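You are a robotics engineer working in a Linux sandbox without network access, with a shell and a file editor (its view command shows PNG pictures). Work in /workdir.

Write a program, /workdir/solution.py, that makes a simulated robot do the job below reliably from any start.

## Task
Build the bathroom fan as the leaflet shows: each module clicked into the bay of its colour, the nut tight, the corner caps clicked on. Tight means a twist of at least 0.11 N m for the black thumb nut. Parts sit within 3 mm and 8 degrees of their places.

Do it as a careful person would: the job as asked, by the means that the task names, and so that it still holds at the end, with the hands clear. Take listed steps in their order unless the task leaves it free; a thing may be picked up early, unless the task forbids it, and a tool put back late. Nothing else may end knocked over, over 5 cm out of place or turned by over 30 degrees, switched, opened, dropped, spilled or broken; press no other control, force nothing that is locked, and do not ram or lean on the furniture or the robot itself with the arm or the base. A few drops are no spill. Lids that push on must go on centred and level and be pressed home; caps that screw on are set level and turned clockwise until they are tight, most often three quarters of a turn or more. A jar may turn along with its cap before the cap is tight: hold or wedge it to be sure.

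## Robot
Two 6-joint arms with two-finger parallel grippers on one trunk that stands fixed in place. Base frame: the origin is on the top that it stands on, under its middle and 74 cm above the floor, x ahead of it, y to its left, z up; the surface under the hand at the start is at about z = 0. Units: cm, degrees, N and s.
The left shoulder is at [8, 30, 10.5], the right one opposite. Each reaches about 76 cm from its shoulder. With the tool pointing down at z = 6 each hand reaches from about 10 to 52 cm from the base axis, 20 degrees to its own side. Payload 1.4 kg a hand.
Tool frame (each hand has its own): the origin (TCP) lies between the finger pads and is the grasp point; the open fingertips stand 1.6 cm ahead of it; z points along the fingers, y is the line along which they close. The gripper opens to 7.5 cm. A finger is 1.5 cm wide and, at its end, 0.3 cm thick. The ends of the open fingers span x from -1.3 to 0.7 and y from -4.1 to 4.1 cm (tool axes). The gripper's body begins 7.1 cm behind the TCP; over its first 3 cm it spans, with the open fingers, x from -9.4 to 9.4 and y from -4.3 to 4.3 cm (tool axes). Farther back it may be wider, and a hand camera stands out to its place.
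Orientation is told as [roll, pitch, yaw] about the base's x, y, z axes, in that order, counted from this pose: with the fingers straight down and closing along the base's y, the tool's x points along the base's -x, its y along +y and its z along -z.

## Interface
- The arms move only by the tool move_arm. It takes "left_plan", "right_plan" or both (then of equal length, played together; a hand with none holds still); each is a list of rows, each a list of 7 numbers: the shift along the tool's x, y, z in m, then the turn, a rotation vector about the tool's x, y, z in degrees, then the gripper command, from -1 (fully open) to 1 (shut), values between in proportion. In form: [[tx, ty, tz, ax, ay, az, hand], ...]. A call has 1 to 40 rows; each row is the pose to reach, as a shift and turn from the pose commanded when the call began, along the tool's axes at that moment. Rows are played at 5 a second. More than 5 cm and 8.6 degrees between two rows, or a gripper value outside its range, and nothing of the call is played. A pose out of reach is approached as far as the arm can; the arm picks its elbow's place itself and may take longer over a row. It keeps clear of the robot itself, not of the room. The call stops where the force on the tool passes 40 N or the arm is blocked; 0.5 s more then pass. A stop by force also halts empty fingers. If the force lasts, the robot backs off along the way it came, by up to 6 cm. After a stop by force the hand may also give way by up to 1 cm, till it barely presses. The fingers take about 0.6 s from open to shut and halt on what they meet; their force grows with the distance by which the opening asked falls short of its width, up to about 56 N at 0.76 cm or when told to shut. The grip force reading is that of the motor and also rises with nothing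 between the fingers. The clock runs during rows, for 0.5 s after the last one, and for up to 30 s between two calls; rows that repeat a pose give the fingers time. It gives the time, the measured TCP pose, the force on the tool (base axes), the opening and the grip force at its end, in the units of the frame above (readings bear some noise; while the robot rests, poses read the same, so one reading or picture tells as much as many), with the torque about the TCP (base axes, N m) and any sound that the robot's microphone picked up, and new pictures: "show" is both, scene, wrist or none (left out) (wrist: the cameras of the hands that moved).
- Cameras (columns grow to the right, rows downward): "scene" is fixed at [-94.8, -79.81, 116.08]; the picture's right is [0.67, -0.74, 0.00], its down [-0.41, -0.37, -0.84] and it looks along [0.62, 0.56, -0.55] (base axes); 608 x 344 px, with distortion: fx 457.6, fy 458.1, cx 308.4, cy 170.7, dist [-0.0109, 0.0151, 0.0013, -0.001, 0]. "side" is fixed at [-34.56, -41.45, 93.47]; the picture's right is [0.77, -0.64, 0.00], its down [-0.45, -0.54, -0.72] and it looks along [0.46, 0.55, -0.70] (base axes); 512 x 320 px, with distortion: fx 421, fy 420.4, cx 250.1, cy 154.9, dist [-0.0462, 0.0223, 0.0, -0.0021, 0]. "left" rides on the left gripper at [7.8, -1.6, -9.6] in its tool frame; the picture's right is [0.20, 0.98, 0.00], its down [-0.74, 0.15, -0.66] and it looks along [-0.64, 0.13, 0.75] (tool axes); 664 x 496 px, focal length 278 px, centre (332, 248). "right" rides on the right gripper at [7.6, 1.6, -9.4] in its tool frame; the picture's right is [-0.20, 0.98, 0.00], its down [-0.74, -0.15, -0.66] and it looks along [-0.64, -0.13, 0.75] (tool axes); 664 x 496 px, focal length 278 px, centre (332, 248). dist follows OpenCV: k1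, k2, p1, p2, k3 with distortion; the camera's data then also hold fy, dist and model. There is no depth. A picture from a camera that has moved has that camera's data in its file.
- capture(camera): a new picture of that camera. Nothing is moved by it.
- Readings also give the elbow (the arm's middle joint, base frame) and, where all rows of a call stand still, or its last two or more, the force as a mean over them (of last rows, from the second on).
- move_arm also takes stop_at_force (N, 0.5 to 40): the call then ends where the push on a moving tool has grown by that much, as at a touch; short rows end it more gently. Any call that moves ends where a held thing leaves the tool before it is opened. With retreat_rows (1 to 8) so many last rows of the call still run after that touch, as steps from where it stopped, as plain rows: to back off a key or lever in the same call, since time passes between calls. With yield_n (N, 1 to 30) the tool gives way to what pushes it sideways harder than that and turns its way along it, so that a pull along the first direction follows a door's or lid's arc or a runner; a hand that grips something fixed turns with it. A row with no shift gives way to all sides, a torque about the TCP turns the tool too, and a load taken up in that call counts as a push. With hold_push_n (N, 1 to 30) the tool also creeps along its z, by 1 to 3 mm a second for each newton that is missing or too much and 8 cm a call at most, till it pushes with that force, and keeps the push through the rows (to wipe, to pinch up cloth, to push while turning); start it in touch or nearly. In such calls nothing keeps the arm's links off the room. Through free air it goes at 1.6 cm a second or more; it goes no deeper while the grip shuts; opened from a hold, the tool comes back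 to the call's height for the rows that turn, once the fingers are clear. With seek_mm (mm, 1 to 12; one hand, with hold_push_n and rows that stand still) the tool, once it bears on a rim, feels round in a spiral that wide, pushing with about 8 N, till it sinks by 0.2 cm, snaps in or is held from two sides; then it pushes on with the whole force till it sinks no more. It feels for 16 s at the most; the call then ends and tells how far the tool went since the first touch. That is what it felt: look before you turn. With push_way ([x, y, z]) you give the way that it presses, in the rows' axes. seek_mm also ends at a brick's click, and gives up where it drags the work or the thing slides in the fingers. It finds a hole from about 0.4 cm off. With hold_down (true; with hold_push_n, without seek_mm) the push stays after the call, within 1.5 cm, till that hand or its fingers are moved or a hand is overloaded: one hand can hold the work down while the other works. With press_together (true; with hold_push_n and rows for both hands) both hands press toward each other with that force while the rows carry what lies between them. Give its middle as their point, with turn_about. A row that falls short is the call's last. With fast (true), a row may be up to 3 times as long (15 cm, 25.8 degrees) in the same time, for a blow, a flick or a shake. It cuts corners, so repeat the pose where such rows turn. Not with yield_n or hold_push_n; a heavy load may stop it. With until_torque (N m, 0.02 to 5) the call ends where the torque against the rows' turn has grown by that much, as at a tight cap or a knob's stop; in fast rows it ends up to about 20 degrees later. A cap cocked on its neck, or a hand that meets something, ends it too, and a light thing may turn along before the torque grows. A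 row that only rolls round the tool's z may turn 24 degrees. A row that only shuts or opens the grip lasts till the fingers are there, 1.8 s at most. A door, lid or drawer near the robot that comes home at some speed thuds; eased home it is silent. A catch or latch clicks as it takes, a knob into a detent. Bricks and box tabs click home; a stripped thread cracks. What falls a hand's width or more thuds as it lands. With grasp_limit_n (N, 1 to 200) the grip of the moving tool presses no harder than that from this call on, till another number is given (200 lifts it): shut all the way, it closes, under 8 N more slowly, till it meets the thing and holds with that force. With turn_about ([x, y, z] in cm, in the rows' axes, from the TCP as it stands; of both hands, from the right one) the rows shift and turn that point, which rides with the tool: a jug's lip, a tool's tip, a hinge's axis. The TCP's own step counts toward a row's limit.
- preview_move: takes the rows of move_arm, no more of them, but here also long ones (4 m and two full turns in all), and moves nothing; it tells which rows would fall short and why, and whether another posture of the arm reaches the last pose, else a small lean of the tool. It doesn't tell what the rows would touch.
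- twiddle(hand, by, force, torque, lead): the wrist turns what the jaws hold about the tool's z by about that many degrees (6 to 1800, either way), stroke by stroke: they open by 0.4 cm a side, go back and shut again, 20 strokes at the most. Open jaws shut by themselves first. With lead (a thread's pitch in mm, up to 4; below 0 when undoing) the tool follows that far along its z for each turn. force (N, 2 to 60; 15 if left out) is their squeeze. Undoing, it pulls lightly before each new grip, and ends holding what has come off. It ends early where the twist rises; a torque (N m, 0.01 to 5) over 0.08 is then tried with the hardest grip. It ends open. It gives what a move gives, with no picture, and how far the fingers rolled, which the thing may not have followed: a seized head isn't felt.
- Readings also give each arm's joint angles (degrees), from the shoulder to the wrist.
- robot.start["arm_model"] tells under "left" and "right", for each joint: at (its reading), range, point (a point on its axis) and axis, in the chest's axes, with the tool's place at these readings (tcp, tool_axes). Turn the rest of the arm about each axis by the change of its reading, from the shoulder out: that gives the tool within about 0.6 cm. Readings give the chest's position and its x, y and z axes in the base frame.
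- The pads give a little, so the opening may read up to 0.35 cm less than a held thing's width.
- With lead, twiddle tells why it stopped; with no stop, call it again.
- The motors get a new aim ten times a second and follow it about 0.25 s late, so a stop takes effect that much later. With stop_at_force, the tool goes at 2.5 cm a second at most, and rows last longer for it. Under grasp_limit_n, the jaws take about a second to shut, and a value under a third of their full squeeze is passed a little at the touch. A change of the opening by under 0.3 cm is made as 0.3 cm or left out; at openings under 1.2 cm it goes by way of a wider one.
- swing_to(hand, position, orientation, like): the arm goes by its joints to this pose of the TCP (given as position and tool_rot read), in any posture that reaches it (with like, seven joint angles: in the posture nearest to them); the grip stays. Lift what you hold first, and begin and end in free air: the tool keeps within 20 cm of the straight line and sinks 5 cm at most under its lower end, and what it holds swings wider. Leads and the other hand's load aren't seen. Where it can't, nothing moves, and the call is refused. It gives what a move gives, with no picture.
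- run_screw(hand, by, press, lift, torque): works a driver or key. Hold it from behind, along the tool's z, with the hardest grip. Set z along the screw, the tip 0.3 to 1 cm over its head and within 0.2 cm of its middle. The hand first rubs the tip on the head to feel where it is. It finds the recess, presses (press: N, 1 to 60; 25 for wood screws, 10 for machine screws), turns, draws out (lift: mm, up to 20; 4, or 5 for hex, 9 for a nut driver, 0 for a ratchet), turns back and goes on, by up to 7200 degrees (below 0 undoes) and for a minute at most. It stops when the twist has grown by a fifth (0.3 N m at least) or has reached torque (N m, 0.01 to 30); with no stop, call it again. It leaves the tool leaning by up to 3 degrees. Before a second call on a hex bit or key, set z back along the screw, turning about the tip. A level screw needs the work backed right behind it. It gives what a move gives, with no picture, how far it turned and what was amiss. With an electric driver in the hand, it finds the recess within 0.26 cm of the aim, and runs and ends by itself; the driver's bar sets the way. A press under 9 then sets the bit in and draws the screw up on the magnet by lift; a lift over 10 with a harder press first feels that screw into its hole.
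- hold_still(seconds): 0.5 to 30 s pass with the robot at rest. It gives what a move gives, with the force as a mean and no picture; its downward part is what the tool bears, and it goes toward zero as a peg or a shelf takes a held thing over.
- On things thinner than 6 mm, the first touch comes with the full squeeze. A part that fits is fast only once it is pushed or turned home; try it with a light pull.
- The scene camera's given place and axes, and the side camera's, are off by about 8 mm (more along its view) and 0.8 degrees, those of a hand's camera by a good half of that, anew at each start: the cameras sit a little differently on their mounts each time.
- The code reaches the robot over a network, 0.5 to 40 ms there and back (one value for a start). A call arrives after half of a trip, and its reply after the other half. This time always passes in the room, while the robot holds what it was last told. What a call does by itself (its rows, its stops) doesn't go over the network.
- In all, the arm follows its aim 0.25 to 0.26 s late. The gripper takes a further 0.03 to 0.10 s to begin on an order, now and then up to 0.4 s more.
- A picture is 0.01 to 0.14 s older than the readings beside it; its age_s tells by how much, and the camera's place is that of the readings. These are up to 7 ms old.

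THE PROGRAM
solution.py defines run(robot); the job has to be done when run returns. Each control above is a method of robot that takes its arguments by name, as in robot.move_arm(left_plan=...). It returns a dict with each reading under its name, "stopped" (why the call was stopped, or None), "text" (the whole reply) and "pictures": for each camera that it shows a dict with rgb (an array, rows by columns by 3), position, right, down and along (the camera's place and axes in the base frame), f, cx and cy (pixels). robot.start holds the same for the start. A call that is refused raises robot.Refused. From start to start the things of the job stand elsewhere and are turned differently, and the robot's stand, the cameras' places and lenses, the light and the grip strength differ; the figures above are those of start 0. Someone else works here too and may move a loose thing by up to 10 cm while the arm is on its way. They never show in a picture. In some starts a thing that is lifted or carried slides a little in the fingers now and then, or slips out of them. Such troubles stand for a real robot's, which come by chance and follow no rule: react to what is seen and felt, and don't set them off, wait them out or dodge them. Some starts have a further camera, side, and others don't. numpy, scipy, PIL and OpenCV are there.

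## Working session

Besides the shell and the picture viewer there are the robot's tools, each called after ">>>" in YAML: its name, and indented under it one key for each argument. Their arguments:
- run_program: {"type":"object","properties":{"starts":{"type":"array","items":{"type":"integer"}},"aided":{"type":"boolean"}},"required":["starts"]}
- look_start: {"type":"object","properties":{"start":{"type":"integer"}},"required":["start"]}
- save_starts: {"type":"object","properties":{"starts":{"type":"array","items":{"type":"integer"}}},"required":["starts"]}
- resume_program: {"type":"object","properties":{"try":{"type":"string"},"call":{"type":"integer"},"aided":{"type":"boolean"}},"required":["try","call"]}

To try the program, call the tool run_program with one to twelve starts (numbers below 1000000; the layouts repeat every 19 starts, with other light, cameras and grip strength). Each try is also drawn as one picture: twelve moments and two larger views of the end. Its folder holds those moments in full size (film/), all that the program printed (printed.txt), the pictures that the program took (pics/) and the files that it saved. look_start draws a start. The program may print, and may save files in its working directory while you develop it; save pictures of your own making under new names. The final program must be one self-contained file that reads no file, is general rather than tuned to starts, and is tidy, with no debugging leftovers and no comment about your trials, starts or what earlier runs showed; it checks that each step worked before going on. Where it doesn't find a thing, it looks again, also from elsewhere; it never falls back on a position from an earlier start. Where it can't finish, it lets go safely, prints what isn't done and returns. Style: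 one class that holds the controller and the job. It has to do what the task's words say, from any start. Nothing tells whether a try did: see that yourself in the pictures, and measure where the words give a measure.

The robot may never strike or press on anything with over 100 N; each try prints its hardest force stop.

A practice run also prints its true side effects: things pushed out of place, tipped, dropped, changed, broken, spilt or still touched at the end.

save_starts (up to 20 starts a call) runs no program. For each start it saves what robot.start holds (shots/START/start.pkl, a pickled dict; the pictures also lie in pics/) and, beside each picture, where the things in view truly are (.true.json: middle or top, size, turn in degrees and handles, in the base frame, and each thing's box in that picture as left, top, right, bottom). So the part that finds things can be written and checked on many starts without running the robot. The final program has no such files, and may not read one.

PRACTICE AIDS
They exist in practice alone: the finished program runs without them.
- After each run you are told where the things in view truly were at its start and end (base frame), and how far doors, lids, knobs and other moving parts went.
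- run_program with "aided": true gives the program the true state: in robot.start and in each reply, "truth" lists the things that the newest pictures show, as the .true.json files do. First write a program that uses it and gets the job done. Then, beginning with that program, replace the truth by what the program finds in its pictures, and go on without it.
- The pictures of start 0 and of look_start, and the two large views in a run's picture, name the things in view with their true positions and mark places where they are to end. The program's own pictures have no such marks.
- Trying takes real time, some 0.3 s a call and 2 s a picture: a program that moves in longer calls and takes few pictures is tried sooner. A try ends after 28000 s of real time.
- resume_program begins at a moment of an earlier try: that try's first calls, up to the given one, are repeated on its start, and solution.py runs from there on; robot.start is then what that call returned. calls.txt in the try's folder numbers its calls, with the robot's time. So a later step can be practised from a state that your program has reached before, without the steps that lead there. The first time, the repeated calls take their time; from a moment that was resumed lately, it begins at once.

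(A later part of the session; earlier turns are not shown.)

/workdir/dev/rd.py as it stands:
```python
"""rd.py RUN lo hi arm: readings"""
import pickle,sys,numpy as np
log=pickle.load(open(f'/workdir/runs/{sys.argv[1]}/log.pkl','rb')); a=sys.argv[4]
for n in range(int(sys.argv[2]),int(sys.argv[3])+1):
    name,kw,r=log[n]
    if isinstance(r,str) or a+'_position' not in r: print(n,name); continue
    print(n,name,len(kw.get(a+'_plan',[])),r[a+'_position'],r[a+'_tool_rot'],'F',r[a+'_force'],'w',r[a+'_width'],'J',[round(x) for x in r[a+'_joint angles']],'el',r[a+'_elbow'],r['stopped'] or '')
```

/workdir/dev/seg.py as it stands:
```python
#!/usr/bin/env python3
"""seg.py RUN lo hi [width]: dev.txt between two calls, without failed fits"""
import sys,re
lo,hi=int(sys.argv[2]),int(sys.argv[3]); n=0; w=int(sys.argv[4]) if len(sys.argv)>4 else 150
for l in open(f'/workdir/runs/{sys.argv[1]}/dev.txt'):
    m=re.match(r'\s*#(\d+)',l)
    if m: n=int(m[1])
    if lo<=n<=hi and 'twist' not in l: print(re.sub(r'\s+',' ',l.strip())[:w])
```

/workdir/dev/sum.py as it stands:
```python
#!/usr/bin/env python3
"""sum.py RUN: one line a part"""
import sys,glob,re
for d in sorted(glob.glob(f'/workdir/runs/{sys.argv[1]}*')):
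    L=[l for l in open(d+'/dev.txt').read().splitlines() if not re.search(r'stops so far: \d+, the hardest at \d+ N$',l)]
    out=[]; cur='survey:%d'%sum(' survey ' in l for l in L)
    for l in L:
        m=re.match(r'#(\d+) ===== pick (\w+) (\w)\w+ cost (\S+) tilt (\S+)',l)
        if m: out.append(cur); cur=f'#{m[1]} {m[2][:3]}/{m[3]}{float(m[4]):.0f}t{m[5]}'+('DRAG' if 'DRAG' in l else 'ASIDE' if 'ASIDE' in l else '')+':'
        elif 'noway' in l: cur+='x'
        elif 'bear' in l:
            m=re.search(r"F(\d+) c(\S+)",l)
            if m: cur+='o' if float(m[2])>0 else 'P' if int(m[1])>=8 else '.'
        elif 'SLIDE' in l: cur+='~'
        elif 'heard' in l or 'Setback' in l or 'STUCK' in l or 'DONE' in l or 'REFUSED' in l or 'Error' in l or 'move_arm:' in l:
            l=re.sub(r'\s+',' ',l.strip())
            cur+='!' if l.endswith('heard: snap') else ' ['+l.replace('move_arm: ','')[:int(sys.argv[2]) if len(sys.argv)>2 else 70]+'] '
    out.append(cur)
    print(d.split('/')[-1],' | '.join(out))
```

```bash
cd /workdir; python3 dev/sum.py 052 170; grep -c noway runs/052_*/dev.txt
```

```text
052_start211 survey:24 | #63 mot/l4t10:..P | #84 imp/l0t0:....P | #105 nut/l0t0:..ooP | #435 blu/l4t20:..oP!P | #457 bla/l0t0:..P!P | #478 ora/l3t0:...P!P [#500 heard: pop] !P | #508 gre/l1t0:...P!P | #532 gri/l1t0:.o.P | #554 cap/l8t5:.!. | #574 cap/l6t10:.o.!P | #594 cap/l4t5:.o.!P | #613 cap/l15t27DRAG: | #631 cap/l4t5:..!P [DONE t=1248] 
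052_start212 survey:12 | #31 mot/l3t10:..P | #51 imp/l3t5:~....P | #72 nut/l0t0:..P | #400 blu/l0t0:...P!P | #421 bla/l3t0:..P!P | #446 ora/l2t0:..P!P | #469 gre/l2t0:..P!P | #492 gri/l2t5: [Setback: the grille part isn't where it was]  | #499 gri/l6t5:.oo.P | #520 cap/l10t0:.o.!P | #541 cap/l7t20:...!P | #562 cap/l4t10:..!P | #583 cap/l7t30:..!P [DONE t=1124] 
052_start214 survey:19 | #38 mot/l2t10:..P | #57 imp/l5t30:...P | #77 nut/l1t0:..P | #404 blu/l1t0:..o.PP!P | #428 bla/l13t25:..P!P | #471 ora/r6t25:..PP!P | #494 gre/r2t10: [Setback: the green part isn't where it was]  | #501 gre/r3t5:..o.PP!P | #528 gri/r8t30:..P | #549 cap/l5t10:..!P | #571 cap/l4t0:..!P | #597 cap/l5t10:..!P | #618 cap/l8t25:.!P [DONE t=1270] 
052_start218 survey:27 | #68 mot/r3t15:..P | #88 imp/r10t40:... [#105 right hand out of reach, approached as far as the arm can: row 4 (row 4: the arm would meet the robot's body; short by 0.3 cm and 2.0 degrees)]  [Setback: the hand was stopped] . | #117 imp/r0t0:.o...P | #138 nut/r3t29DRAG: | #155 nut/r1t0:..P | #482 blu/r2t0:...PP!P | #506 bla/r3t15:..oPP!P | #530 ora/r1t0:...PP!P | #553 gre/r2t0:...P!P | #577 gri/r0t0:.oo.P | #597 cap/r3t0:.o.!P | #617 cap/r3t5:.o.!P | #636 cap/r4t5:.o..!P | #657 cap/r3t0:.o.!P [DONE t=1315] 
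052_start219 survey:11 | #36 mot/l3t10:..P | #57 imp/l2t0:....P | #78 nut/l0t0:..oo.oo.P | #416 blu/l0t0:..o.PP!P | #440 bla/l0t0:..o.PP!P | #464 ora/l1t0:...P!P | #488 gre/l2t0:..oPP!P | #514 gri/l0t0:..P | #533 cap/l3t0:.o.!P | #555 cap/l5t15:.oo.!P | #575 cap/l7t30:.o!P | #595 cap/l4t0:.o.!P [DONE t=1200] 
052_start224 survey:14 | #42 mot/l3t10:.o.P | #61 imp/l0t0:....P | #83 nut/l0t0:..ooP | #411 blu/l1t0:..o.PP!P | #435 bla/l12t15:..o.P!P | #458 ora/l9t30: [Setback: the orange part has moved]  | #462 ora/l10t30:..oo.ooPPPP.PP!P | #500 gre/l1t0:..o.PP!P | #526 gri/l0t0:..P | #546 cap/l4t0:.o..!P | #567 cap/l3t0:...!P | #586 cap/l5t5:..!P | #605 cap/l13t35DRAG: | #625 cap/l4t5:..!P [DONE t=1266] 
052_start225 survey:14 | #38 mot/l4t10:.o.P | #57 imp/l0t0:.o...P | #78 nut/l0t0:..P | #406 blu/l1t0:...PP!P | #430 bla/l1t0:..o.P!P | #459 ora/l1t0:...P!P | #482 gre/l7t10:...P!P | #506 gri/l1t5:.o.P | #529 cap/l4t5:.o..!P | #553 cap/l4t5:...!P | #576 cap/l3t5:..!P | #597 cap/l9t20:..!P [DONE t=1166] 
052_start226 survey:10 | #30 mot/l4t10:.o.P | #50 imp/l0t0:....P | #73 nut/l1t0:..P | #402 blu/l4t0:...PP!Pxxxx | #433 bla/l20t31DRAG: | #450 bla/l1t5:...P!P | #472 ora/l1t0:..oo.P!P | #496 gre/l2t5:...PPPPP!P | #530 gri/l1t0:..P | #550 cap/l4t5:.o.!P | #569 cap/l8t0:.o.!P | #590 cap/l5t5:..!P | #610 cap/l4t0:.o.!P [DONE t=1220] 
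052_start228 survey:22 | #66 mot/l3t10:..P | #84 imp/l1t0:....P | #105 nut/l2t10: [Setback: the nut part has moved]  | #108 nut/l0t0:..ooP | #436 blu/l1t0:..oo.oo.oo.oo..PP!P | #483 bla/l1t0:...P!P | #506 ora/l1t0:...PP!P | #531 gre/l1t0:..PP!P | #556 gri/l0t0:.o.P | #579 cap/l3t0:.oo..!P | #603 cap/l3t0:.o.!P | #626 cap/l4t5:.o..!P | #646 cap/l3t5: [Setback: the cap part isn't where it was]  | #653 cap/l3t0:.o.!P [DONE t=1396] 
052_start229 survey:26 | #53 mot/l3t10: [Setback: the motor part has moved]  | #57 mot/l3t10:~.oo..P | #78 imp/l1t0:....P | #100 nut/l1t0:..oPxxxxxxxxxxxxxxxxxxxx | #444 blu/l9t31DRAG: | #465 blu/l2t0:..oPP!P | #489 bla/l1t0:..o.P!P | #513 ora/l1t0:..o.!P | #536 gre/l5t0:..o.PP!P | #561 gri/l1t0:..P | #581 cap/l4t5:...!P | #602 cap/l3t0:..!P | #621 cap/l4t5:...!P | #641 cap/l3t5:.o.!P [DONE t=1323] 
052_start233 survey:16 | #30 mot/l2t10:..P | #50 imp/l8t30:...P | #72 nut/l1t0:..P | #399 blu/l1t0:...PP!P | #421 bla/l14t25:...P!P | #462 ora/r6t25:..PP!P [#483 right hand out of reach, approached as far as the arm can: row 1 (row 1: the arm can't take that pose from this posture; short by 0.0 cm and 3.0 degrees)]  | #485 gre/r2t10:...PP!P | #509 gri/r8t30:..P | #530 cap/r8t35:.oo.!P | #552 cap/r8t35:.oo.oo..!P | #581 cap/r7t20:..!P | #600 cap/l7t25:..!P [DONE t=1242] 
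052_start239 survey:21 [#1 swing_to: heard: thud]  | #39 mot/l5t10:..P | #57 imp/l3t10:...P | #80 nut/l1t5:..oP | #408 blu/l4t5:..oPP!P | #430 bla/l5t10:..PP!P | #453 ora/l1t0:..PP!P | #480 gre/l5t25:...PP!P [#503 left hand out of reach, approached as far as the arm can: row 1 (row 1: the arm can't take that pose from this posture; short by 0.0 cm and 3.0 degrees)]  | #529 gri/r6t35:..P | #548 cap/r8t35:..!P | #569 cap/r5t20:..!P | #588 cap/r6t20:..!P | #608 cap/r5t15:..!P [DONE t=1216] 
runs/052_start211/dev.txt:0
runs/052_start212/dev.txt:0
runs/052_start214/dev.txt:0
runs/052_start218/dev.txt:0
runs/052_start219/dev.txt:0
runs/052_start224/dev.txt:0
runs/052_start225/dev.txt:0
runs/052_start226/dev.txt:4
runs/052_start228/dev.txt:0
runs/052_start229/dev.txt:20
runs/052_start233/dev.txt:0
runs/052_start239/dev.txt:0
```

```bash
cd /workdir; python3 dev/rd.py 052_start233 480 487 right; python3 dev/rd.py 052_start239 500 507 left; python3 dev/seg.py 052_start239 496 530 150 | tail -32; python3 dev/seg.py 052_start211 494 508 150 | tail -22
```

```text
480 move_arm 17 [34.61, 9.34, 10.37] [0.5, -27.6, 88.1] F [-1.2, 0.3, 14.1] w 3.08 J [51, 36, 0, 62, 59, 73, -34] el [17.1, -16.19, 31.71] 
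481 move_arm 17 [34.55, 9.24, 10.15] [0.8, -27.0, 88.1] F [0.4, -1.3, 19.6] w 3.08 J [51, 37, 0, 62, 60, 74, -34] el [17.21, -16.11, 31.61] 
482 move_arm 25 [34.67, 9.49, 10.52] [0.5, -27.9, 88.1] F [0.4, 0.8, 4.5] w 3.08 J [51, 37, 0, 62, 59, 73, -34] el [17.08, -16.19, 31.68] 
483 move_arm 2 [34.69, 9.51, 10.61] [0.4, -28.0, 88.1] F [0.8, 1.9, 1.0] w 4.07 J [51, 37, 0, 62, 59, 73, -34] el [17.08, -16.19, 31.68] 
484 swing_to 0 [34.71, 9.5, 10.6] [0.4, -28.0, 88.1] F [0.8, 0.1, 0.1] w 4.07 J [51, 37, 0, 62, 59, 73, -34] el [17.08, -16.19, 31.68] 
485 move_arm 6 [34.66, 9.39, 14.92] [-0.1, -28.5, 88.4] F [-1.0, -1.7, -1.0] w 4.07 J [51, 38, 0, 49, 69, 73, -34] el [17.49, -15.8, 31.31] 
486 move_arm 2 [34.66, 9.41, 15.12] [-0.1, -28.5, 88.4] F [-3.6, -3.8, -2.8] w 3.39 J [51, 38, 0, 48, 70, 73, -34] el [17.51, -15.71, 31.2] 
487 preview_move
500 move_arm 16 [34.12, -3.31, 10.39] [-0.6, -27.7, -1.2] F [-1.2, 1.2, 14.5] w 1.68 J [54, 26, 0, 78, 58, 111, 49] el [14.02, 19.09, 34.3] 
501 move_arm 16 [33.97, -3.29, 10.2] [-0.3, -27.1, -1.4] F [-1.7, 1.2, 19.1] w 1.68 J [54, 26, 0, 78, 58, 111, 49] el [14.01, 18.99, 34.19] 
502 move_arm 22 [34.2, -3.4, 10.52] [-0.7, -27.9, -1.1] F [0.8, -0.4, 4.9] w 1.68 J [54, 26, 0, 78, 58, 111, 49] el [14.01, 19.11, 34.2] 
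503 move_arm 2 [34.29, -3.38, 10.74] [-0.9, -28.3, -0.9] F [0.8, -0.7, 0.4] w 2.69 J [54, 26, 0, 78, 58, 112, 49] el [13.99, 19.21, 34.3] 
504 swing_to 0 [34.31, -3.37, 10.76] [-0.9, -28.3, -0.9] F [-0.5, 0.0, -0.1] w 2.69 J [54, 26, 0, 78, 58, 112, 49] el [13.99, 19.21, 34.3] 
505 move_arm 5 [34.31, -3.25, 14.98] [-1.3, -28.6, -0.7] F [-2.1, 3.1, -1.9] w 2.69 J [54, 26, 0, 68, 67, 112, 49] el [14.01, 19.1, 34.31] 
506 preview_move
507 move_arm 14 [29.41, 29.82, 43.94] [0.2, -62.9, -0.4] F [0.1, 0.0, -4.5] w 2.69 J [1, -18, 0, 55, 80, 90, 0] el [0.01, 30.09, 35.7] 
#496 green q0.87 n66 off -0.00 0.00 -0.01 -0.0 0.1 0.0
#496 green q0.88 n67 off -0.00 -0.06 -0.02 -1.7 0.5 0.6
#496 housing q0.95 n78 off 0.06 0.04 -0.00 0.1 -0.2 0.1
#497 bear green h0.15 F2 c0.0 -> Fz 3 at [-0.1 0.08 0.12] None
#498 bear green h0.00 F3 c0.0 -> Fz 4 at [-0.09 0.1 0.07] None
#499 bear (press) F9 c0.0 Fz 10 [-0.16 0.02 -0.05 0.16 0.21 -0.09]
#500 bear (press) F14 c0.0 Fz 14 [-0.2 0.05 -0.14 0.16 0.31 -0.09]
#501 move_arm: heard: snap
#501 bear (press) F19 c0.0 Fz 19 [-0.35 0.08 -0.32 0.44 0.91 -0.13]
#503 move_arm: left hand out of reach, approached as far as the arm can: row 1 (row 1: the arm can't take that pose from this posture; short by 0.0 cm
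#510 housing q0.73 n102 off 0.51 0.10 0.49 0.9 0.0 -0.1
#510 survey right [ 67. -10. 120. 36. -22. 106.] cam [31. -9. 27.] miss []
#514 housing q0.81 n48 off -0.74 -0.44 -0.46 -0.4 1.6 0.3
#514 survey right [ 10. -18. 105. 79. 19. -49.] cam [ 18. -15. 30.] miss []
#516 housing q0.87 n40 off -0.49 -0.43 -0.78 -0.9 0.6 0.1
#516 survey right [ 16. -20. 106. 71. 6. -41.] cam [ 18. -16. 27.] miss []
#518 housing q0.85 n39 off -0.40 -0.34 -0.63 -0.6 1.5 0.3
#518 survey right [ 13. -5. 107. 60. 22. -48.] cam [ 24. -13. 25.] miss []
#520 housing q0.91 n73 off -0.41 0.20 -0.10 -0.1 0.2 0.2
#520 survey right [ 28. 41. 51. 69. 24. -85.] cam [41. 5. 27.] miss []
#522 housing q0.81 n101 off 0.32 0.15 0.34 0.0 -0.4 -0.1
#522 survey right [ 76. 17. 58. 78. -23. -48.] cam [ 9. 5. 28.] miss []
#524 housing q0.76 n83 off -0.09 -0.59 -0.32 0.2 0.4 0.0
#524 survey right [16. 14. 74. 81. 17. 10.] cam [ 28. -22. 26.] miss []
#527 housing q0.95 n101 off 0.01 0.14 0.08 0.2 -0.1 0.2
#527 survey right [ 64. 39. 50. 83. -12. 93.] cam [38. 3. 25.] miss []
#529 housing q0.97 n32 off 0.21 -0.11 0.06 -0.0 -0.3 -0.2
#529 survey right [32. 27. 49. 64. 23. 56.] cam [ 44. -13. 27.] miss []
#529 ===== pick grille right cost 6.2 tilt 35 w 5.5 t=992 [58.7 -4.86] -> [35.08 3.53 7.6 ]
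#494 orange q0.97 n64 off 0.00 -0.00 0.00 -0.0 -0.1 0.0
#494 orange q0.97 n64 off 0.00 -0.01 0.01 -0.1 -0.6 -0.1
#494 housing q0.83 n113 off -0.22 0.09 0.02 -0.1 -0.4 0.2
#495 orange q0.97 n64 off 0.00 -0.00 -0.00 0.0 -0.1 -0.0
#495 orange q0.98 n65 off -0.00 -0.01 0.02 -0.2 -0.5 -0.3
#495 housing q0.83 n106 off -0.22 0.09 0.00 -0.0 -0.4 0.2
#496 bear orange h0.15 F2 c0.0 -> Fz 3 at [-0.01 -0.16 0.12] None
#497 bear orange h0.00 F3 c0.0 -> Fz 5 at [ 0.01 -0.19 0.1 ] None
#498 bear (press) F9 c0.0 Fz 10 [ 0.11 0.01 0.07 0.04 -0.29 0.03]
#499 move_arm: heard: snap
#499 bear (press) F14 c0.0 Fz 14 [ 0.13 -0.03 -0.01 0.14 -0.09 -0.07]
#500 move_arm: heard: pop
#507 move_arm: heard: snap
#507 bear (press) F12 c0.0 Fz 14 [ 0.25 -0.06 0.05 -0.12 -0.5 -0.1 ]
#508 ===== pick green left cost 1.0 tilt 0 w 3.4 t=910 [12.08 13.6 ] -> [32.67 25.05 7.4 ]
```

>>> run_program:
  starts: [213,215,216,217,221,222,223,227,237,258,252,238]

```text
start 213: the program ran to its end; ended at 1271 s after 661 calls; force stops 0; side effects: none; picture: runs/053_start213/film.png
truly, at the start (base frame, cm): fan motor middle [26.0, 62.7, 3.6], turned 150.0 degrees; grey impeller middle [14.8, 56.6, 1.2], turned -118.0 degrees; fan grille middle [37.6, 46.5, 1.9], turned 48.0 degrees; green timer module middle [13.4, 21.5, 0.9], turned 39.0 degrees; orange terminal block middle [13.5, -13.2, 0.9], turned 91.0 degrees; black capacitor middle [14.9, 12.2, 0.9], turned -15.0 degrees; blue damp sensor middle [6.0, 10.8, 0.9], turned 47.0 degrees; black thumb nut middle [22.9, 11.7, 0.7], turned 54.0 degrees; grey corner cap middle [44.5, 23.6, 0.7], turned 56.0 degrees; grey corner cap middle [39.8, 26.8, 0.7], turned 14.0 degrees; grey corner cap middle [35.9, 8.6, 0.7], turned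 48.0 degrees; grey corner cap middle [29.4, 2.6, 0.7], turned 77.0 degrees; fan carton middle [52.0, -27.0, 8.5], turned -99.0 degrees; fan housing middle [26.5, 25.0, 5.9], turned -90.0 degrees; leaflet middle [61.2, 23.3, 13.3], turned -89.0 degrees
truly, at the end (base frame, cm): fan motor middle [26.5, 24.9, 5.4], turned 88.0 degrees; grey impeller middle [26.6, 24.9, 6.7], turned 146.0 degrees; fan grille middle [26.4, 24.9, 9.5], turned 0.0 degrees; green timer module middle [32.6, 24.9, 8.3], turned 90.0 degrees; blue damp sensor middle [26.5, 18.8, 8.3], turned 91.0 degrees; grey corner cap middle [33.1, 18.3, 10.5], turned 147.0 degrees; grey corner cap middle [33.1, 31.5, 10.5], turned -47.0 degrees; grey corner cap middle [19.9, 18.3, 10.5], turned 75.0 degrees; fan carton middle [52.0, -27.0, 8.5], turned -99.0 degrees
DONE t=1271

start 215: the program ran to its end; ended at 1187 s after 621 calls; force stops 0; side effects: none; picture: runs/053_start215/film.png
truly, at the start (base frame, cm): fan motor middle [47.3, 57.0, 3.6], turned 3.0 degrees; grey impeller middle [13.0, 69.6, 1.2], turned 15.0 degrees; fan grille middle [31.4, 45.9, 1.9], turned -108.0 degrees; green timer module middle [27.2, 4.3, 0.9], turned 170.0 degrees; orange terminal block middle [40.2, -2.4, 0.9], turned -52.0 degrees; black capacitor middle [18.6, 2.9, 0.9], turned 69.0 degrees; blue damp sensor middle [28.9, -10.1, 0.9], turned -138.0 degrees; black thumb nut middle [23.0, 8.9, 0.7], turned -37.0 degrees; grey corner cap middle [33.5, 4.6, 0.7], turned 16.0 degrees; grey corner cap middle [40.1, 12.6, 0.7], turned -71.0 degrees; grey corner cap middle [33.3, -3.7, 0.7], turned -104.0 degrees; grey corner cap middle [13.8, 7.8, 0.7], turned -6.0 degrees; fan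 carton middle [52.0, -27.0, 8.5], turned -99.0 degrees; fan housing middle [26.5, 25.0, 5.9], turned -90.0 degrees; leaflet middle [57.2, 15.4, 13.3], turned -90.0 degrees
truly, at the end (base frame, cm): fan motor middle [26.5, 25.1, 5.4], turned -92.0 degrees; grey impeller middle [26.5, 25.2, 6.7], turned -108.0 degrees; fan grille middle [26.5, 25.0, 9.5], turned -180.0 degrees; green timer module middle [32.6, 25.1, 8.3], turned 89.0 degrees; orange terminal block middle [20.3, 25.1, 8.3], turned 90.0 degrees; black capacitor middle [26.5, 31.2, 8.3], turned 89.0 degrees; grey corner cap middle [19.9, 18.5, 10.5], turned 17.0 degrees; grey corner cap middle [33.1, 31.7, 10.5], turned 90.0 degrees; grey corner cap middle [19.9, 31.7, 10.5], turned -46.0 degrees; grey corner cap middle [33.1, 18.5, 10.5], turned 25.0 degrees; fan carton middle [52.0, -27.0, 8.5], turned -99.0 degrees
DONE t=1187

start 216: the program ran to its end; ended at 1106 s after 597 calls; force stops 0; side effects: none; picture: runs/053_start216/film.png
truly, at the start (base frame, cm): fan motor middle [35.2, 63.9, 3.6], turned -55.0 degrees; grey impeller middle [14.5, 46.1, 1.2], turned -47.0 degrees; fan grille middle [36.1, 49.4, 1.9], turned -84.0 degrees; green timer module middle [37.9, 1.4, 0.9], turned 71.0 degrees; orange terminal block middle [43.2, 32.0, 0.9], turned -102.0 degrees; black capacitor middle [20.8, 4.0, 0.9], turned -171.0 degrees; blue damp sensor middle [24.0, 10.1, 0.9], turned -104.0 degrees; black thumb nut middle [28.4, 3.2, 0.7], turned 28.0 degrees; grey corner cap middle [38.7, -4.2, 0.7], turned 158.0 degrees; grey corner cap middle [34.7, 37.5, 0.7], turned 168.0 degrees; grey corner cap middle [34.0, -1.2, 0.7], turned 93.0 degrees; grey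 corner cap middle [25.2, -5.8, 0.7], turned 129.0 degrees; fan carton middle [52.0, -27.0, 8.5], turned -99.0 degrees; fan housing middle [26.5, 25.0, 5.9], turned -90.0 degrees; leaflet middle [57.3, 36.7, 13.3], turned -87.0 degrees
truly, at the end (base frame, cm): fan motor middle [26.5, 25.0, 5.4], turned 88.0 degrees; grey impeller middle [26.6, 25.1, 6.7], turned -143.0 degrees; fan grille middle [26.5, 25.0, 9.5], turned -180.0 degrees; green timer module middle [32.6, 25.0, 8.3], turned 90.0 degrees; orange terminal block middle [20.3, 25.0, 8.3], turned -89.0 degrees; black capacitor middle [26.5, 31.2, 8.3], turned -91.0 degrees; grey corner cap middle [33.1, 18.4, 10.5], turned 97.0 degrees; grey corner cap middle [33.1, 31.6, 10.5], turned 136.0 degrees; grey corner cap middle [19.9, 18.4, 10.5], turned 92.0 degrees; grey corner cap middle [19.9, 31.6, 10.5], turned -170.0 degrees; fan carton middle [52.0, -27.0, 8.5], turned -99.0 degrees
DONE t=1106

start 217: the program ran to its end; ended at 1178 s after 619 calls; force stops 0; side effects: none; picture: runs/053_start217/film.png
truly, at the start (base frame, cm): fan motor middle [15.5, 53.2, 3.6], turned 58.0 degrees; grey impeller middle [22.5, 66.1, 1.2], turned -78.0 degrees; fan grille middle [33.5, 46.5, 1.9], turned -90.0 degrees; green timer module middle [42.2, 30.1, 0.9], turned 152.0 degrees; orange terminal block middle [42.7, 16.1, 0.9], turned -64.0 degrees; black capacitor middle [25.3, 8.0, 0.9], turned 14.0 degrees; blue damp sensor middle [35.0, 9.6, 0.9], turned 173.0 degrees; black thumb nut middle [42.0, 10.0, 0.7], turned -92.0 degrees; grey corner cap middle [40.8, -1.5, 0.7], turned -143.0 degrees; grey corner cap middle [45.2, -1.3, 0.7], turned 90.0 degrees; grey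 corner cap middle [2.4, 13.4, 0.7], turned -78.0 degrees; grey corner cap middle [28.0, -4.1, 0.7], turned 32.0 degrees; fan carton middle [52.0, -27.0, 8.5], turned -99.0 degrees; fan housing middle [26.5, 25.0, 5.9], turned -90.0 degrees; leaflet middle [56.5, 24.6, 13.3], turned -92.0 degrees
truly, at the end (base frame, cm): grey impeller middle [26.6, 24.9, 6.7], turned 126.0 degrees; fan grille middle [26.5, 25.0, 9.5], turned 180.0 degrees; green timer module middle [32.6, 25.0, 8.3], turned 90.0 degrees; black capacitor middle [26.5, 31.1, 8.3], turned 90.0 degrees; grey corner cap middle [33.1, 18.4, 10.5], turned -144.0 degrees; grey corner cap middle [33.1, 31.6, 10.5], turned 119.0 degrees; grey corner cap middle [19.9, 18.4, 10.5], turned -49.0 degrees; fan carton middle [52.0, -27.0, 8.5], turned -99.0 degrees
DONE t=1178

start 221: the program ran to its end; ended at 1112 s after 601 calls; force stops 0; side effects: none; picture: runs/053_start221/film.png
truly, at the start (base frame, cm): fan motor middle [2.7, 43.3, 3.6], turned 60.0 degrees; grey impeller middle [21.3, 65.5, 1.2], turned -146.0 degrees; fan grille middle [33.5, 47.1, 1.9], turned -91.0 degrees; green timer module middle [27.9, 3.3, 0.9], turned -4.0 degrees; orange terminal block middle [29.6, -2.6, 0.9], turned -132.0 degrees; black capacitor middle [40.7, 28.9, 0.9], turned 172.0 degrees; blue damp sensor middle [28.9, 7.8, 0.9], turned -152.0 degrees; black thumb nut middle [40.3, 22.5, 0.7], turned 67.0 degrees; grey corner cap middle [36.6, 11.5, 0.7], turned 163.0 degrees; grey corner cap middle [39.3, 4.9, 0.7], turned -27.0 degrees; grey corner cap middle [21.1, -3.3, 0.7], turned 113.0 degrees; grey corner cap middle [35.7, -2.0, 0.7], turned 62.0 degrees; fan carton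 middle [52.1, -26.8, 8.5], turned -99.0 degrees; fan housing middle [26.5, 25.0, 5.9], turned -90.0 degrees; leaflet middle [57.4, 26.8, 13.3], turned -85.0 degrees
truly, at the end (base frame, cm): fan motor middle [26.5, 24.9, 5.4], turned -93.0 degrees; grey impeller middle [26.5, 24.9, 6.7], turned 120.0 degrees; fan grille middle [26.6, 25.0, 9.5], turned 180.0 degrees; green timer module middle [32.6, 25.0, 8.3], turned -91.0 degrees; orange terminal block middle [20.3, 25.0, 8.3], turned -90.0 degrees; black capacitor middle [26.5, 31.1, 8.3], turned -90.0 degrees; blue damp sensor middle [26.5, 18.8, 8.3], turned -90.0 degrees; black thumb nut middle [26.5, 24.9, 8.6], turned 100.0 degrees; grey corner cap middle [19.9, 31.6, 10.5], turned -166.0 degrees; grey corner cap middle [33.1, 31.6, 10.5], turned -27.0 degrees; grey corner cap middle [19.9, 18.4, 10.5], turned 143.0 degrees; grey corner cap middle [33.1, 18.4, 10.5], turned 122.0 degrees; fan carton middle [52.1, -26.8, 8.5], turned -99.0 degrees
DONE t=1112

start 222: the program ran to its end; ended at 1184 s after 625 calls; force stops 0; side effects: none; picture: runs/053_start222/film.png
truly, at the start (base frame, cm): fan motor middle [17.6, 46.6, 3.6], turned 41.0 degrees; grey impeller middle [30.9, 64.9, 1.2], turned 89.0 degrees; fan grille middle [34.6, 47.9, 1.9], turned 81.0 degrees; green timer module middle [17.4, -9.5, 0.9], turned 92.0 degrees; orange terminal block middle [23.4, 10.9, 0.9], turned 4.0 degrees; black capacitor middle [40.2, 23.4, 0.9], turned 162.0 degrees; blue damp sensor middle [35.9, 7.5, 0.9], turned -141.0 degrees; black thumb nut middle [7.3, 13.7, 0.7], turned -77.0 degrees; grey corner cap middle [28.9, 10.9, 0.7], turned 83.0 degrees; grey corner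 cap middle [39.0, -16.4, 0.7], turned 92.0 degrees; grey corner cap middle [11.7, -2.9, 0.7], turned 74.0 degrees; grey corner cap middle [21.6, 5.9, 0.7], turned 178.0 degrees; fan carton middle [52.1, -26.8, 8.5], turned -99.0 degrees; fan housing middle [26.5, 25.0, 5.9], turned -90.0 degrees; leaflet middle [61.8, 12.9, 13.3], turned -90.0 degrees
truly, at the end (base frame, cm): grey impeller middle [26.4, 25.0, 6.7], turned -27.0 degrees; fan grille middle [26.5, 24.9, 9.5], turned 0.0 degrees; black thumb nut middle [26.5, 24.9, 8.6], turned -46.0 degrees; grey corner cap middle [33.1, 31.6, 10.5], turned 123.0 degrees; grey corner cap middle [33.1, 18.4, 10.5], turned -165.0 degrees; grey corner cap middle [19.9, 18.4, 10.5], turned -152.0 degrees; fan carton middle [52.1, -26.8, 8.5], turned -99.0 degrees
DONE t=1184

start 223: the program ran to its end; ended at 1083 s after 591 calls; force stops 0; side effects: none; picture: runs/053_start223/film.png
truly, at the start (base frame, cm): fan motor middle [21.6, 63.4, 3.6], turned 178.0 degrees; grey impeller middle [13.0, 53.6, 1.2], turned 34.0 degrees; fan grille middle [36.7, 49.9, 1.9], turned 93.0 degrees; green timer module middle [45.3, 19.7, 0.9], turned -141.0 degrees; orange terminal block middle [31.0, 11.7, 0.9], turned 110.0 degrees; black capacitor middle [25.6, 4.0, 0.9], turned -108.0 degrees; blue damp sensor middle [23.4, -2.5, 0.9], turned 18.0 degrees; black thumb nut middle [43.7, 7.7, 0.7], turned 65.0 degrees; grey corner cap middle [13.9, 19.0, 0.7], turned -51.0 degrees; grey corner cap middle [31.6, -0.1, 0.7], turned 129.0 degrees; grey corner cap middle [38.6, 6.5, 0.7], turned -16.0 degrees; grey corner cap middle [41.4, 26.8, 0.7], turned -154.0 degrees; fan carton middle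 [52.0, -27.0, 8.5], turned -99.0 degrees; fan housing middle [26.5, 25.0, 5.9], turned -90.0 degrees; leaflet middle [60.9, 25.0, 13.3], turned -90.0 degrees
truly, at the end (base frame, cm): fan motor middle [26.5, 25.1, 5.4], turned 87.0 degrees; grey impeller middle [26.5, 25.2, 6.7], turned -61.0 degrees; fan grille middle [26.5, 25.1, 9.5], turned 90.0 degrees; green timer module middle [32.6, 25.0, 8.3], turned -90.0 degrees; grey corner cap middle [19.9, 18.5, 10.5], turned -83.0 degrees; grey corner cap middle [33.1, 31.6, 10.5], turned 14.0 degrees; grey corner cap middle [33.1, 18.4, 10.5], turned -94.0 degrees; fan carton middle [52.0, -27.0, 8.5], turned -99.0 degrees
DONE t=1083

start 227: the program ran to its end; ended at 1237 s after 622 calls; force stops 0; side effects: none; picture: runs/053_start227/film.png
truly, at the start (base frame, cm): fan motor middle [42.4, 32.3, 3.6], turned -78.0 degrees; grey impeller middle [13.3, 55.6, 1.2], turned -105.0 degrees; fan grille middle [40.4, 51.6, 1.9], turned -47.0 degrees; green timer module middle [33.2, -4.6, 0.9], turned -33.0 degrees; orange terminal block middle [28.1, 0.7, 0.9], turned -152.0 degrees; black capacitor middle [11.5, -1.0, 0.9], turned -51.0 degrees; blue damp sensor middle [16.7, -6.1, 0.9], turned 45.0 degrees; black thumb nut middle [41.7, 23.4, 0.7], turned -131.0 degrees; grey corner cap middle [36.8, 13.4, 0.7], turned -169.0 degrees; grey corner cap middle [30.5, 9.6, 0.7], turned 116.0 degrees; grey corner cap middle [26.4, 5.1, 0.7], turned 39.0 degrees; grey corner cap middle [38.6, -10.8, 0.7], turned 176.0 degrees; fan carton middle [52.0, -27.0, 8.5], turned -99.0 degrees; fan housing middle [26.5, 25.0, 5.9], turned -90.0 degrees; leaflet middle [57.9, 15.4, 13.3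], turned -94.0 degrees
truly, at the end (base frame, cm): grey impeller middle [26.6, 25.0, 6.7], turned 161.0 degrees; fan grille middle [26.6, 24.9, 9.5], turned -90.0 degrees; green timer module middle [32.7, 25.0, 8.3], turned -91.0 degrees; grey corner cap middle [33.1, 18.4, 10.5], turned -139.0 degrees; grey corner cap middle [19.9, 18.4, 10.5], turned 40.0 degrees; grey corner cap middle [33.1, 31.6, 10.5], turned -123.0 degrees; fan carton middle [52.0, -27.0, 8.5], turned -99.0 degrees
DONE t=1237

start 237: the program ran to its end; ended at 1246 s after 650 calls; force stops 0; side effects: none; picture: runs/053_start237/film.png
truly, at the start (base frame, cm): fan motor middle [53.2, -36.2, 3.6], turned 152.0 degrees; grey impeller middle [55.3, -62.8, 1.2], turned 67.0 degrees; fan grille middle [33.2, -52.5, 1.9], turned -43.0 degrees; green timer module middle [20.8, -13.2, 0.9], turned 178.0 degrees; orange terminal block middle [39.0, -17.7, 0.9], turned 36.0 degrees; black capacitor middle [33.0, -16.5, 0.9], turned -42.0 degrees; blue damp sensor middle [12.4, -20.8, 0.9], turned 22.0 degrees; black thumb nut middle [12.4, -34.4, 0.7], turned -91.0 degrees; grey corner cap middle [26.3, -14.8, 0.7], turned -145.0 degrees; grey corner cap middle [14.8, -15.0, 0.7], turned 142.0 degrees; grey corner cap middle [24.4, -9.1, 0.7], turned -22.0 degrees; grey corner cap middle [29.5, -6.7, 0.7], turned 128.0 degrees; leaflet middle [1.3, -53.2, 13.3], turned 134.0 degrees; fan housing middle [27.2, -29.3, 5.9], turned 135.0 degrees
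truly, at the end (base frame, cm): grey impeller middle [27.2, -29.5, 6.7], turned 113.0 degrees; fan grille middle [27.3, -29.3, 9.5], turned -45.0 degrees; grey corner cap middle [17.9, -29.4, 10.5], turned 140.0 degrees; grey corner cap middle [36.6, -29.4, 10.5], turned -69.0 degrees; grey corner cap middle [27.3, -20.0, 10.5], turned 112.0 degrees; leaflet middle [1.3, -53.2, 13.3], turned 134.0 degrees; fan housing middle [27.2, -29.4, 5.9], turned 135.0 degrees
DONE t=1246

start 258: the program ran to its end; ended at 1321 s after 655 calls; force stops 0; side effects: none; picture: runs/053_start258/film.png
truly, at the start (base frame, cm): fan motor middle [44.3, 19.3, 3.6], turned 59.0 degrees; grey impeller middle [51.2, 16.6, 1.2], turned -158.0 degrees; fan grille middle [58.8, -4.8, 1.9], turned -170.0 degrees; green timer module middle [37.4, 16.4, 0.9], turned -43.0 degrees; orange terminal block middle [8.0, -2.8, 0.9], turned -108.0 degrees; black capacitor middle [30.8, -10.1, 0.9], turned 7.0 degrees; blue damp sensor middle [1.9, 9.3, 0.9], turned 100.0 degrees; black thumb nut middle [23.6, 21.2, 0.7], turned 52.0 degrees; grey corner cap middle [41.4, -11.0, 0.7], turned 165.0 degrees; grey corner cap middle [16.9, -17.2, 0.7], turned 131.0 degrees; grey corner cap middle [25.5, -13.1, 0.7], turned 65.0 degrees; grey corner cap middle [15.8, 19.8, 0.7], turned 139.0 degrees; fan housing middle [35.0, 3.5, 5.9], turned -180.0 degrees
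truly, at the end (base frame, cm): fan motor middle [34.9, 3.4, 5.4], turned -2.0 degrees; grey impeller middle [35.0, 3.4, 6.7], turned 171.0 degrees; fan grille middle [34.9, 3.4, 9.5], turned -180.0 degrees; green timer module middle [34.9, -2.7, 8.3], turned -1.0 degrees; black capacitor middle [41.1, 3.4, 8.3], turned 1.0 degrees; blue damp sensor middle [28.8, 3.4, 8.3], turned -179.0 degrees; grey corner cap middle [41.5, 10.0, 10.5], turned -166.0 degrees; grey corner cap middle [41.5, -3.2, 10.5], turned -141.0 degrees; grey corner cap middle [28.3, 10.0, 10.5], turned 94.0 degrees; grey corner cap middle [28.3, -3.2, 10.5], turned 139.0 degrees
DONE t=1320

start 252: the program ran to its end; ended at 1242 s after 646 calls; force stops 0; side effects: none; picture: runs/053_start252/film.png
truly, at the start (base frame, cm): fan motor middle [41.9, 17.9, 3.6], turned -4.0 degrees; grey impeller middle [58.2, 11.9, 1.2], turned 118.0 degrees; fan grille middle [57.7, -9.8, 1.9], turned 106.0 degrees; green timer module middle [21.4, 14.5, 0.9], turned 44.0 degrees; orange terminal block middle [29.8, -16.4, 0.9], turned -96.0 degrees; black capacitor middle [48.3, 5.0, 0.9], turned 67.0 degrees; blue damp sensor middle [4.5, 12.6, 0.9], turned -131.0 degrees; black thumb nut middle [11.8, 11.8, 0.7], turned 9.0 degrees; grey corner cap middle [4.3, -8.2, 0.7], turned -164.0 degrees; grey corner cap middle [40.2, -9.0, 0.7], turned 107.0 degrees; grey corner cap middle [21.6, 1.4, 0.7], turned -103.0 degrees; grey corner cap middle [16.2, 24.3, 0.7], turned -117.0 degrees; leaflet middle [37.3, -34.9, 13.3], turned -179.0 degrees; fan housing middle [35.0, 3.5, 5.9], turned 180.0 degrees
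truly, at the end (base frame, cm): fan motor middle [35.0, 3.4, 5.4], turned -2.0 degrees; grey impeller middle [35.1, 3.3, 6.7], turned 123.0 degrees; fan grille middle [35.0, 3.4, 9.5], turned 180.0 degrees; green timer module middle [35.0, -2.7, 8.3], turned 0.0 degrees; orange terminal block middle [35.0, 9.6, 8.3], turned -180.0 degrees; blue damp sensor middle [28.8, 3.4, 8.3], turned 0.0 degrees; grey corner cap middle [28.4, -3.2, 10.5], turned 166.0 degrees; grey corner cap middle [28.4, 10.0, 10.5], turned -41.0 degrees; grey corner cap middle [41.6, 10.0, 10.5], turned -106.0 degrees; grey corner cap middle [41.6, -3.2, 10.5], turned -27.0 degrees; leaflet middle [37.3, -34.9, 13.3], turned -179.0 degrees
DONE t=1242

start 238: the program ran to its end; ended at 1121 s after 606 calls; force stops 0; side effects: none; picture: runs/053_start238/film.png
truly, at the start (base frame, cm): fan motor middle [40.5, 26.4, 3.6], turned 70.0 degrees; grey impeller middle [12.8, 59.6, 1.2], turned 46.0 degrees; fan grille middle [32.7, 46.1, 1.9], turned -119.0 degrees; green timer module middle [39.3, 16.7, 0.9], turned 51.0 degrees; orange terminal block middle [38.3, -0.9, 0.9], turned 36.0 degrees; black capacitor middle [29.2, 9.8, 0.9], turned -111.0 degrees; blue damp sensor middle [20.2, 5.6, 0.9], turned -122.0 degrees; black thumb nut middle [35.7, 11.6, 0.7], turned -165.0 degrees; grey corner cap middle [11.0, 4.5, 0.7], turned 154.0 degrees; grey corner cap middle [19.9, -14.5, 0.7], turned 101.0 degrees; grey corner cap middle [43.5, -10.2, 0.7], turned 68.0 degrees; grey corner cap middle [48.1, 6.0, 0.7], turned 162.0 degrees; fan carton middle [52.0, -27.0, 8.5], turned -99.0 degrees; fan housing middle [26.5, 25.0, 5.9], turned -90.0 degrees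; leaflet middle [62.0, 34.1, 13.3], turned -88.0 degrees
truly, at the end (base frame, cm): fan motor middle [26.5, 25.0, 5.4], turned -92.0 degrees; grey impeller middle [26.3, 25.0, 6.7], turned -42.0 degrees; fan grille middle [26.4, 24.9, 9.5], turned 180.0 degrees; green timer module middle [32.6, 25.0, 8.3], turned -91.0 degrees; black capacitor middle [26.5, 31.1, 8.3], turned -90.0 degrees; grey corner cap middle [33.1, 31.6, 10.5], turned 102.0 degrees; grey corner cap middle [33.0, 18.4, 10.5], turned 99.0 degrees; grey corner cap middle [19.8, 18.4, 10.5], turned 162.0 degrees; fan carton middle [52.0, -27.0, 8.5], turned -99.0 degrees
DONE t=1121
```

```bash
cd /workdir; python3 dev/sum.py 053 120 | sed -E 's/#[0-9]+ //g' | cut -c1-700
```

```text
053_start213 survey:13 | mot/l3t10:..P | imp/l2t0:....P | nut/l0t0:..oP | blu/l1t0:..o.PP!P | bla/l0t0:..o.P!P | ora/l2t0:..ooP!P | gre/l1t0DRAG: | gre/l1t0DRAG: | gre/l1t0DRAG: | gre/l4t5:..o.PP!P | gri/l0t0:.oo.P | cap/l3t0:.o..!P | cap/l3t0:.o.!P | cap/l5t0:...!P | cap/l5t0:...!P [DONE t=1271] 
053_start215 survey:14 | mot/l4t15:..P | imp/l2t0:.o...P | nut/l0t0:..oP | blu/l2t0:...PP!P | bla/l0t0:...P!P | ora/l4t0:..oo.P!P | gre/l1t0:...PP!P | gri/l0t0:..P | cap/l3t0:.oo.!P | cap/l3t0:.o.!P | cap/l3t0:.o.!P | cap/l4t5: [Setback: the cap part isn't where it was]  | cap/l5t5:.o.!P [DONE t=1187] 
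053_start216 survey:9 | mot/l5t10:..P | imp/l0t0:.o...P | nut/l0t0:..oP | blu/l1t0:..o.PP!P | bla/l0t0:...P!P | ora/l6t0:...P!P | gre/l2t0:...PP!P | gri/l0t0:..P | cap/l3t0:..!P | cap/l3t0:.o.!P | cap/l4t0:...!P | cap/l4t5:...!P [DONE t=1106] 
053_start217 survey:15 | mot/l2t10: [Setback: the motor part isn't where it was]  | mot/l3t10:.o.P | imp/l1t0:....P | nut/l4t0:..P | blu/l3t5:...PP!P | bla/l1t5:...P!P | ora/l6t0:..o.P!P | gre/l12t10:..o.PP!P | gri/l1t0:..P | cap/l4t0:.oo.!P | cap/l3t0:.o.!P | cap/l5t10:..!P | cap/l6t20:..!P [DONE t=1178] 
053_start221 survey:9 | mot/l5t10:.o.P | imp/l0t0:....P | nut/l3t0:..P | blu/l0t0:...PP!P | bla/l3t0:...PP!P | ora/l1t0:...P!P [heard: pop] P!P | gre/l1t0:..o.PP!P | gri/l0t0:..P | cap/l4t0:..!P | cap/l3t0:.o.!P | cap/l3t0:.!. | cap/l3t0:..!P [DONE t=1112] 
053_start222 survey:18 | mot/l4t10:~..P | imp/l1t0:....P | nut/l0t0:..oP | blu/l0t0:...PP!P | bla/l1t0:...P!P | ora/l1t0:...PP!P | gre/l1t0:..PP!P | gri/l0t0:.o.P | cap/l4t0:.o.!P | cap/l3t0:...!P | cap/l3t0:..!P | cap/l7t30: [Setback: the cap part has moved]  | cap/l8t35:..!P [DONE t=1184] 
053_start223 survey:9 | mot/l3t10:..P | imp/l2t0:....P | nut/l1t0:..P | blu/l0t0:...PP!P | bla/l0t0:...P!P | ora/l1t0:...P!P | gre/l7t0:..o.PP!P | gri/l0t0:..P | cap/l4t0:.o..!P | cap/l6t10:.o.!P | cap/l4t0:..!P | cap/l3t0:..!P [DONE t=1083] 
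053_start227 survey:10 | mot/l6t10:...P | imp/l0t0:....P | nut/l4t0:..P | blu/l1t0:...PP!P | bla/l2t0:...P!P | ora/l1t0:..oo.oo.oo.oo.o.P!P | gre/l1t0:..oPP!P | gri/l6t0:.o.P | cap/l3t0:.o..!P | cap/l3t0:.o..!P | cap/l4t5:.o.!P | cap/l5t20:..!P [DONE t=1237] 
053_start237 survey:11 | mot/r3t15:..P | imp/r7t40:.... [right hand out of reach, approached as far as the arm can: row 2 (row 2: the arm would meet the robot's body; short ]  [Setback: the hand was stopped] . | imp/r0t0:....P | nut/r3t25DRAG: | nut/r0t0:..oP | blu/r2t0:...PP!P | bla/r3t15:..oPP!P | ora/r1t0:...PP!P | gre/r2t5:..P!P | gri/r0t0:.o.P | cap/r3t0:.o.!P | cap/r3t0:.o.!P | cap/r6t0:.o.!. | cap/r3t0:.o.!P [DONE t=1246] 
053_start238 survey:11 | mot/l3t10:..P | imp/l2t0:....P | nut/l0t0:..P | blu/l0t0:...PP!P | bla/l0t0:...P!P | ora/l2t0:...PP!P [heard: pop] ! | gre/l2t0:..oPP!P | gri/l0t0:.o.P | cap/l3t0:.!. | cap/l5t15:.o.!P | cap/l7t30:..!P | cap/l4t0:...!P [DONE t=1121] 
053_start252 survey:27 | mot/l2t10:..P | imp/l5t30:...P | nut/l1t5:..P | blu/l1t0: [Setback: the blue part isn't where it was]  | blu/l1t0:..PP!P | bla/l13t20:..P!P | ora/l8t35:..PP!P | gre/l4t10:..PP!P | gri/r8t30:.o.P | cap/r8t35:..!P | cap/r8t15:..!P | cap/r7t20:.oo!P | cap/l7t25:.!P [DONE t=1242] 
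053_start258 survey:20 [swing_to: heard: thud]  | mot/l3t10:..P | imp/l2t10:...P | nut/l1t5:..oo.oo.P | blu/r2t5:..PP!P | bla/r5t25:..P!P | ora/r7t30:..PP!P | gre/l5t25:..ooPPPP.oo.oPP!P | gri/r6t35:.oP | cap/r8t35:..!P | cap/r6t20:..!P | cap/r6t20:.o!P | cap/r5t15: [Setback: the cap part isn't where it was]  | cap/r5t15:..!P [DONE t=1320] 
```

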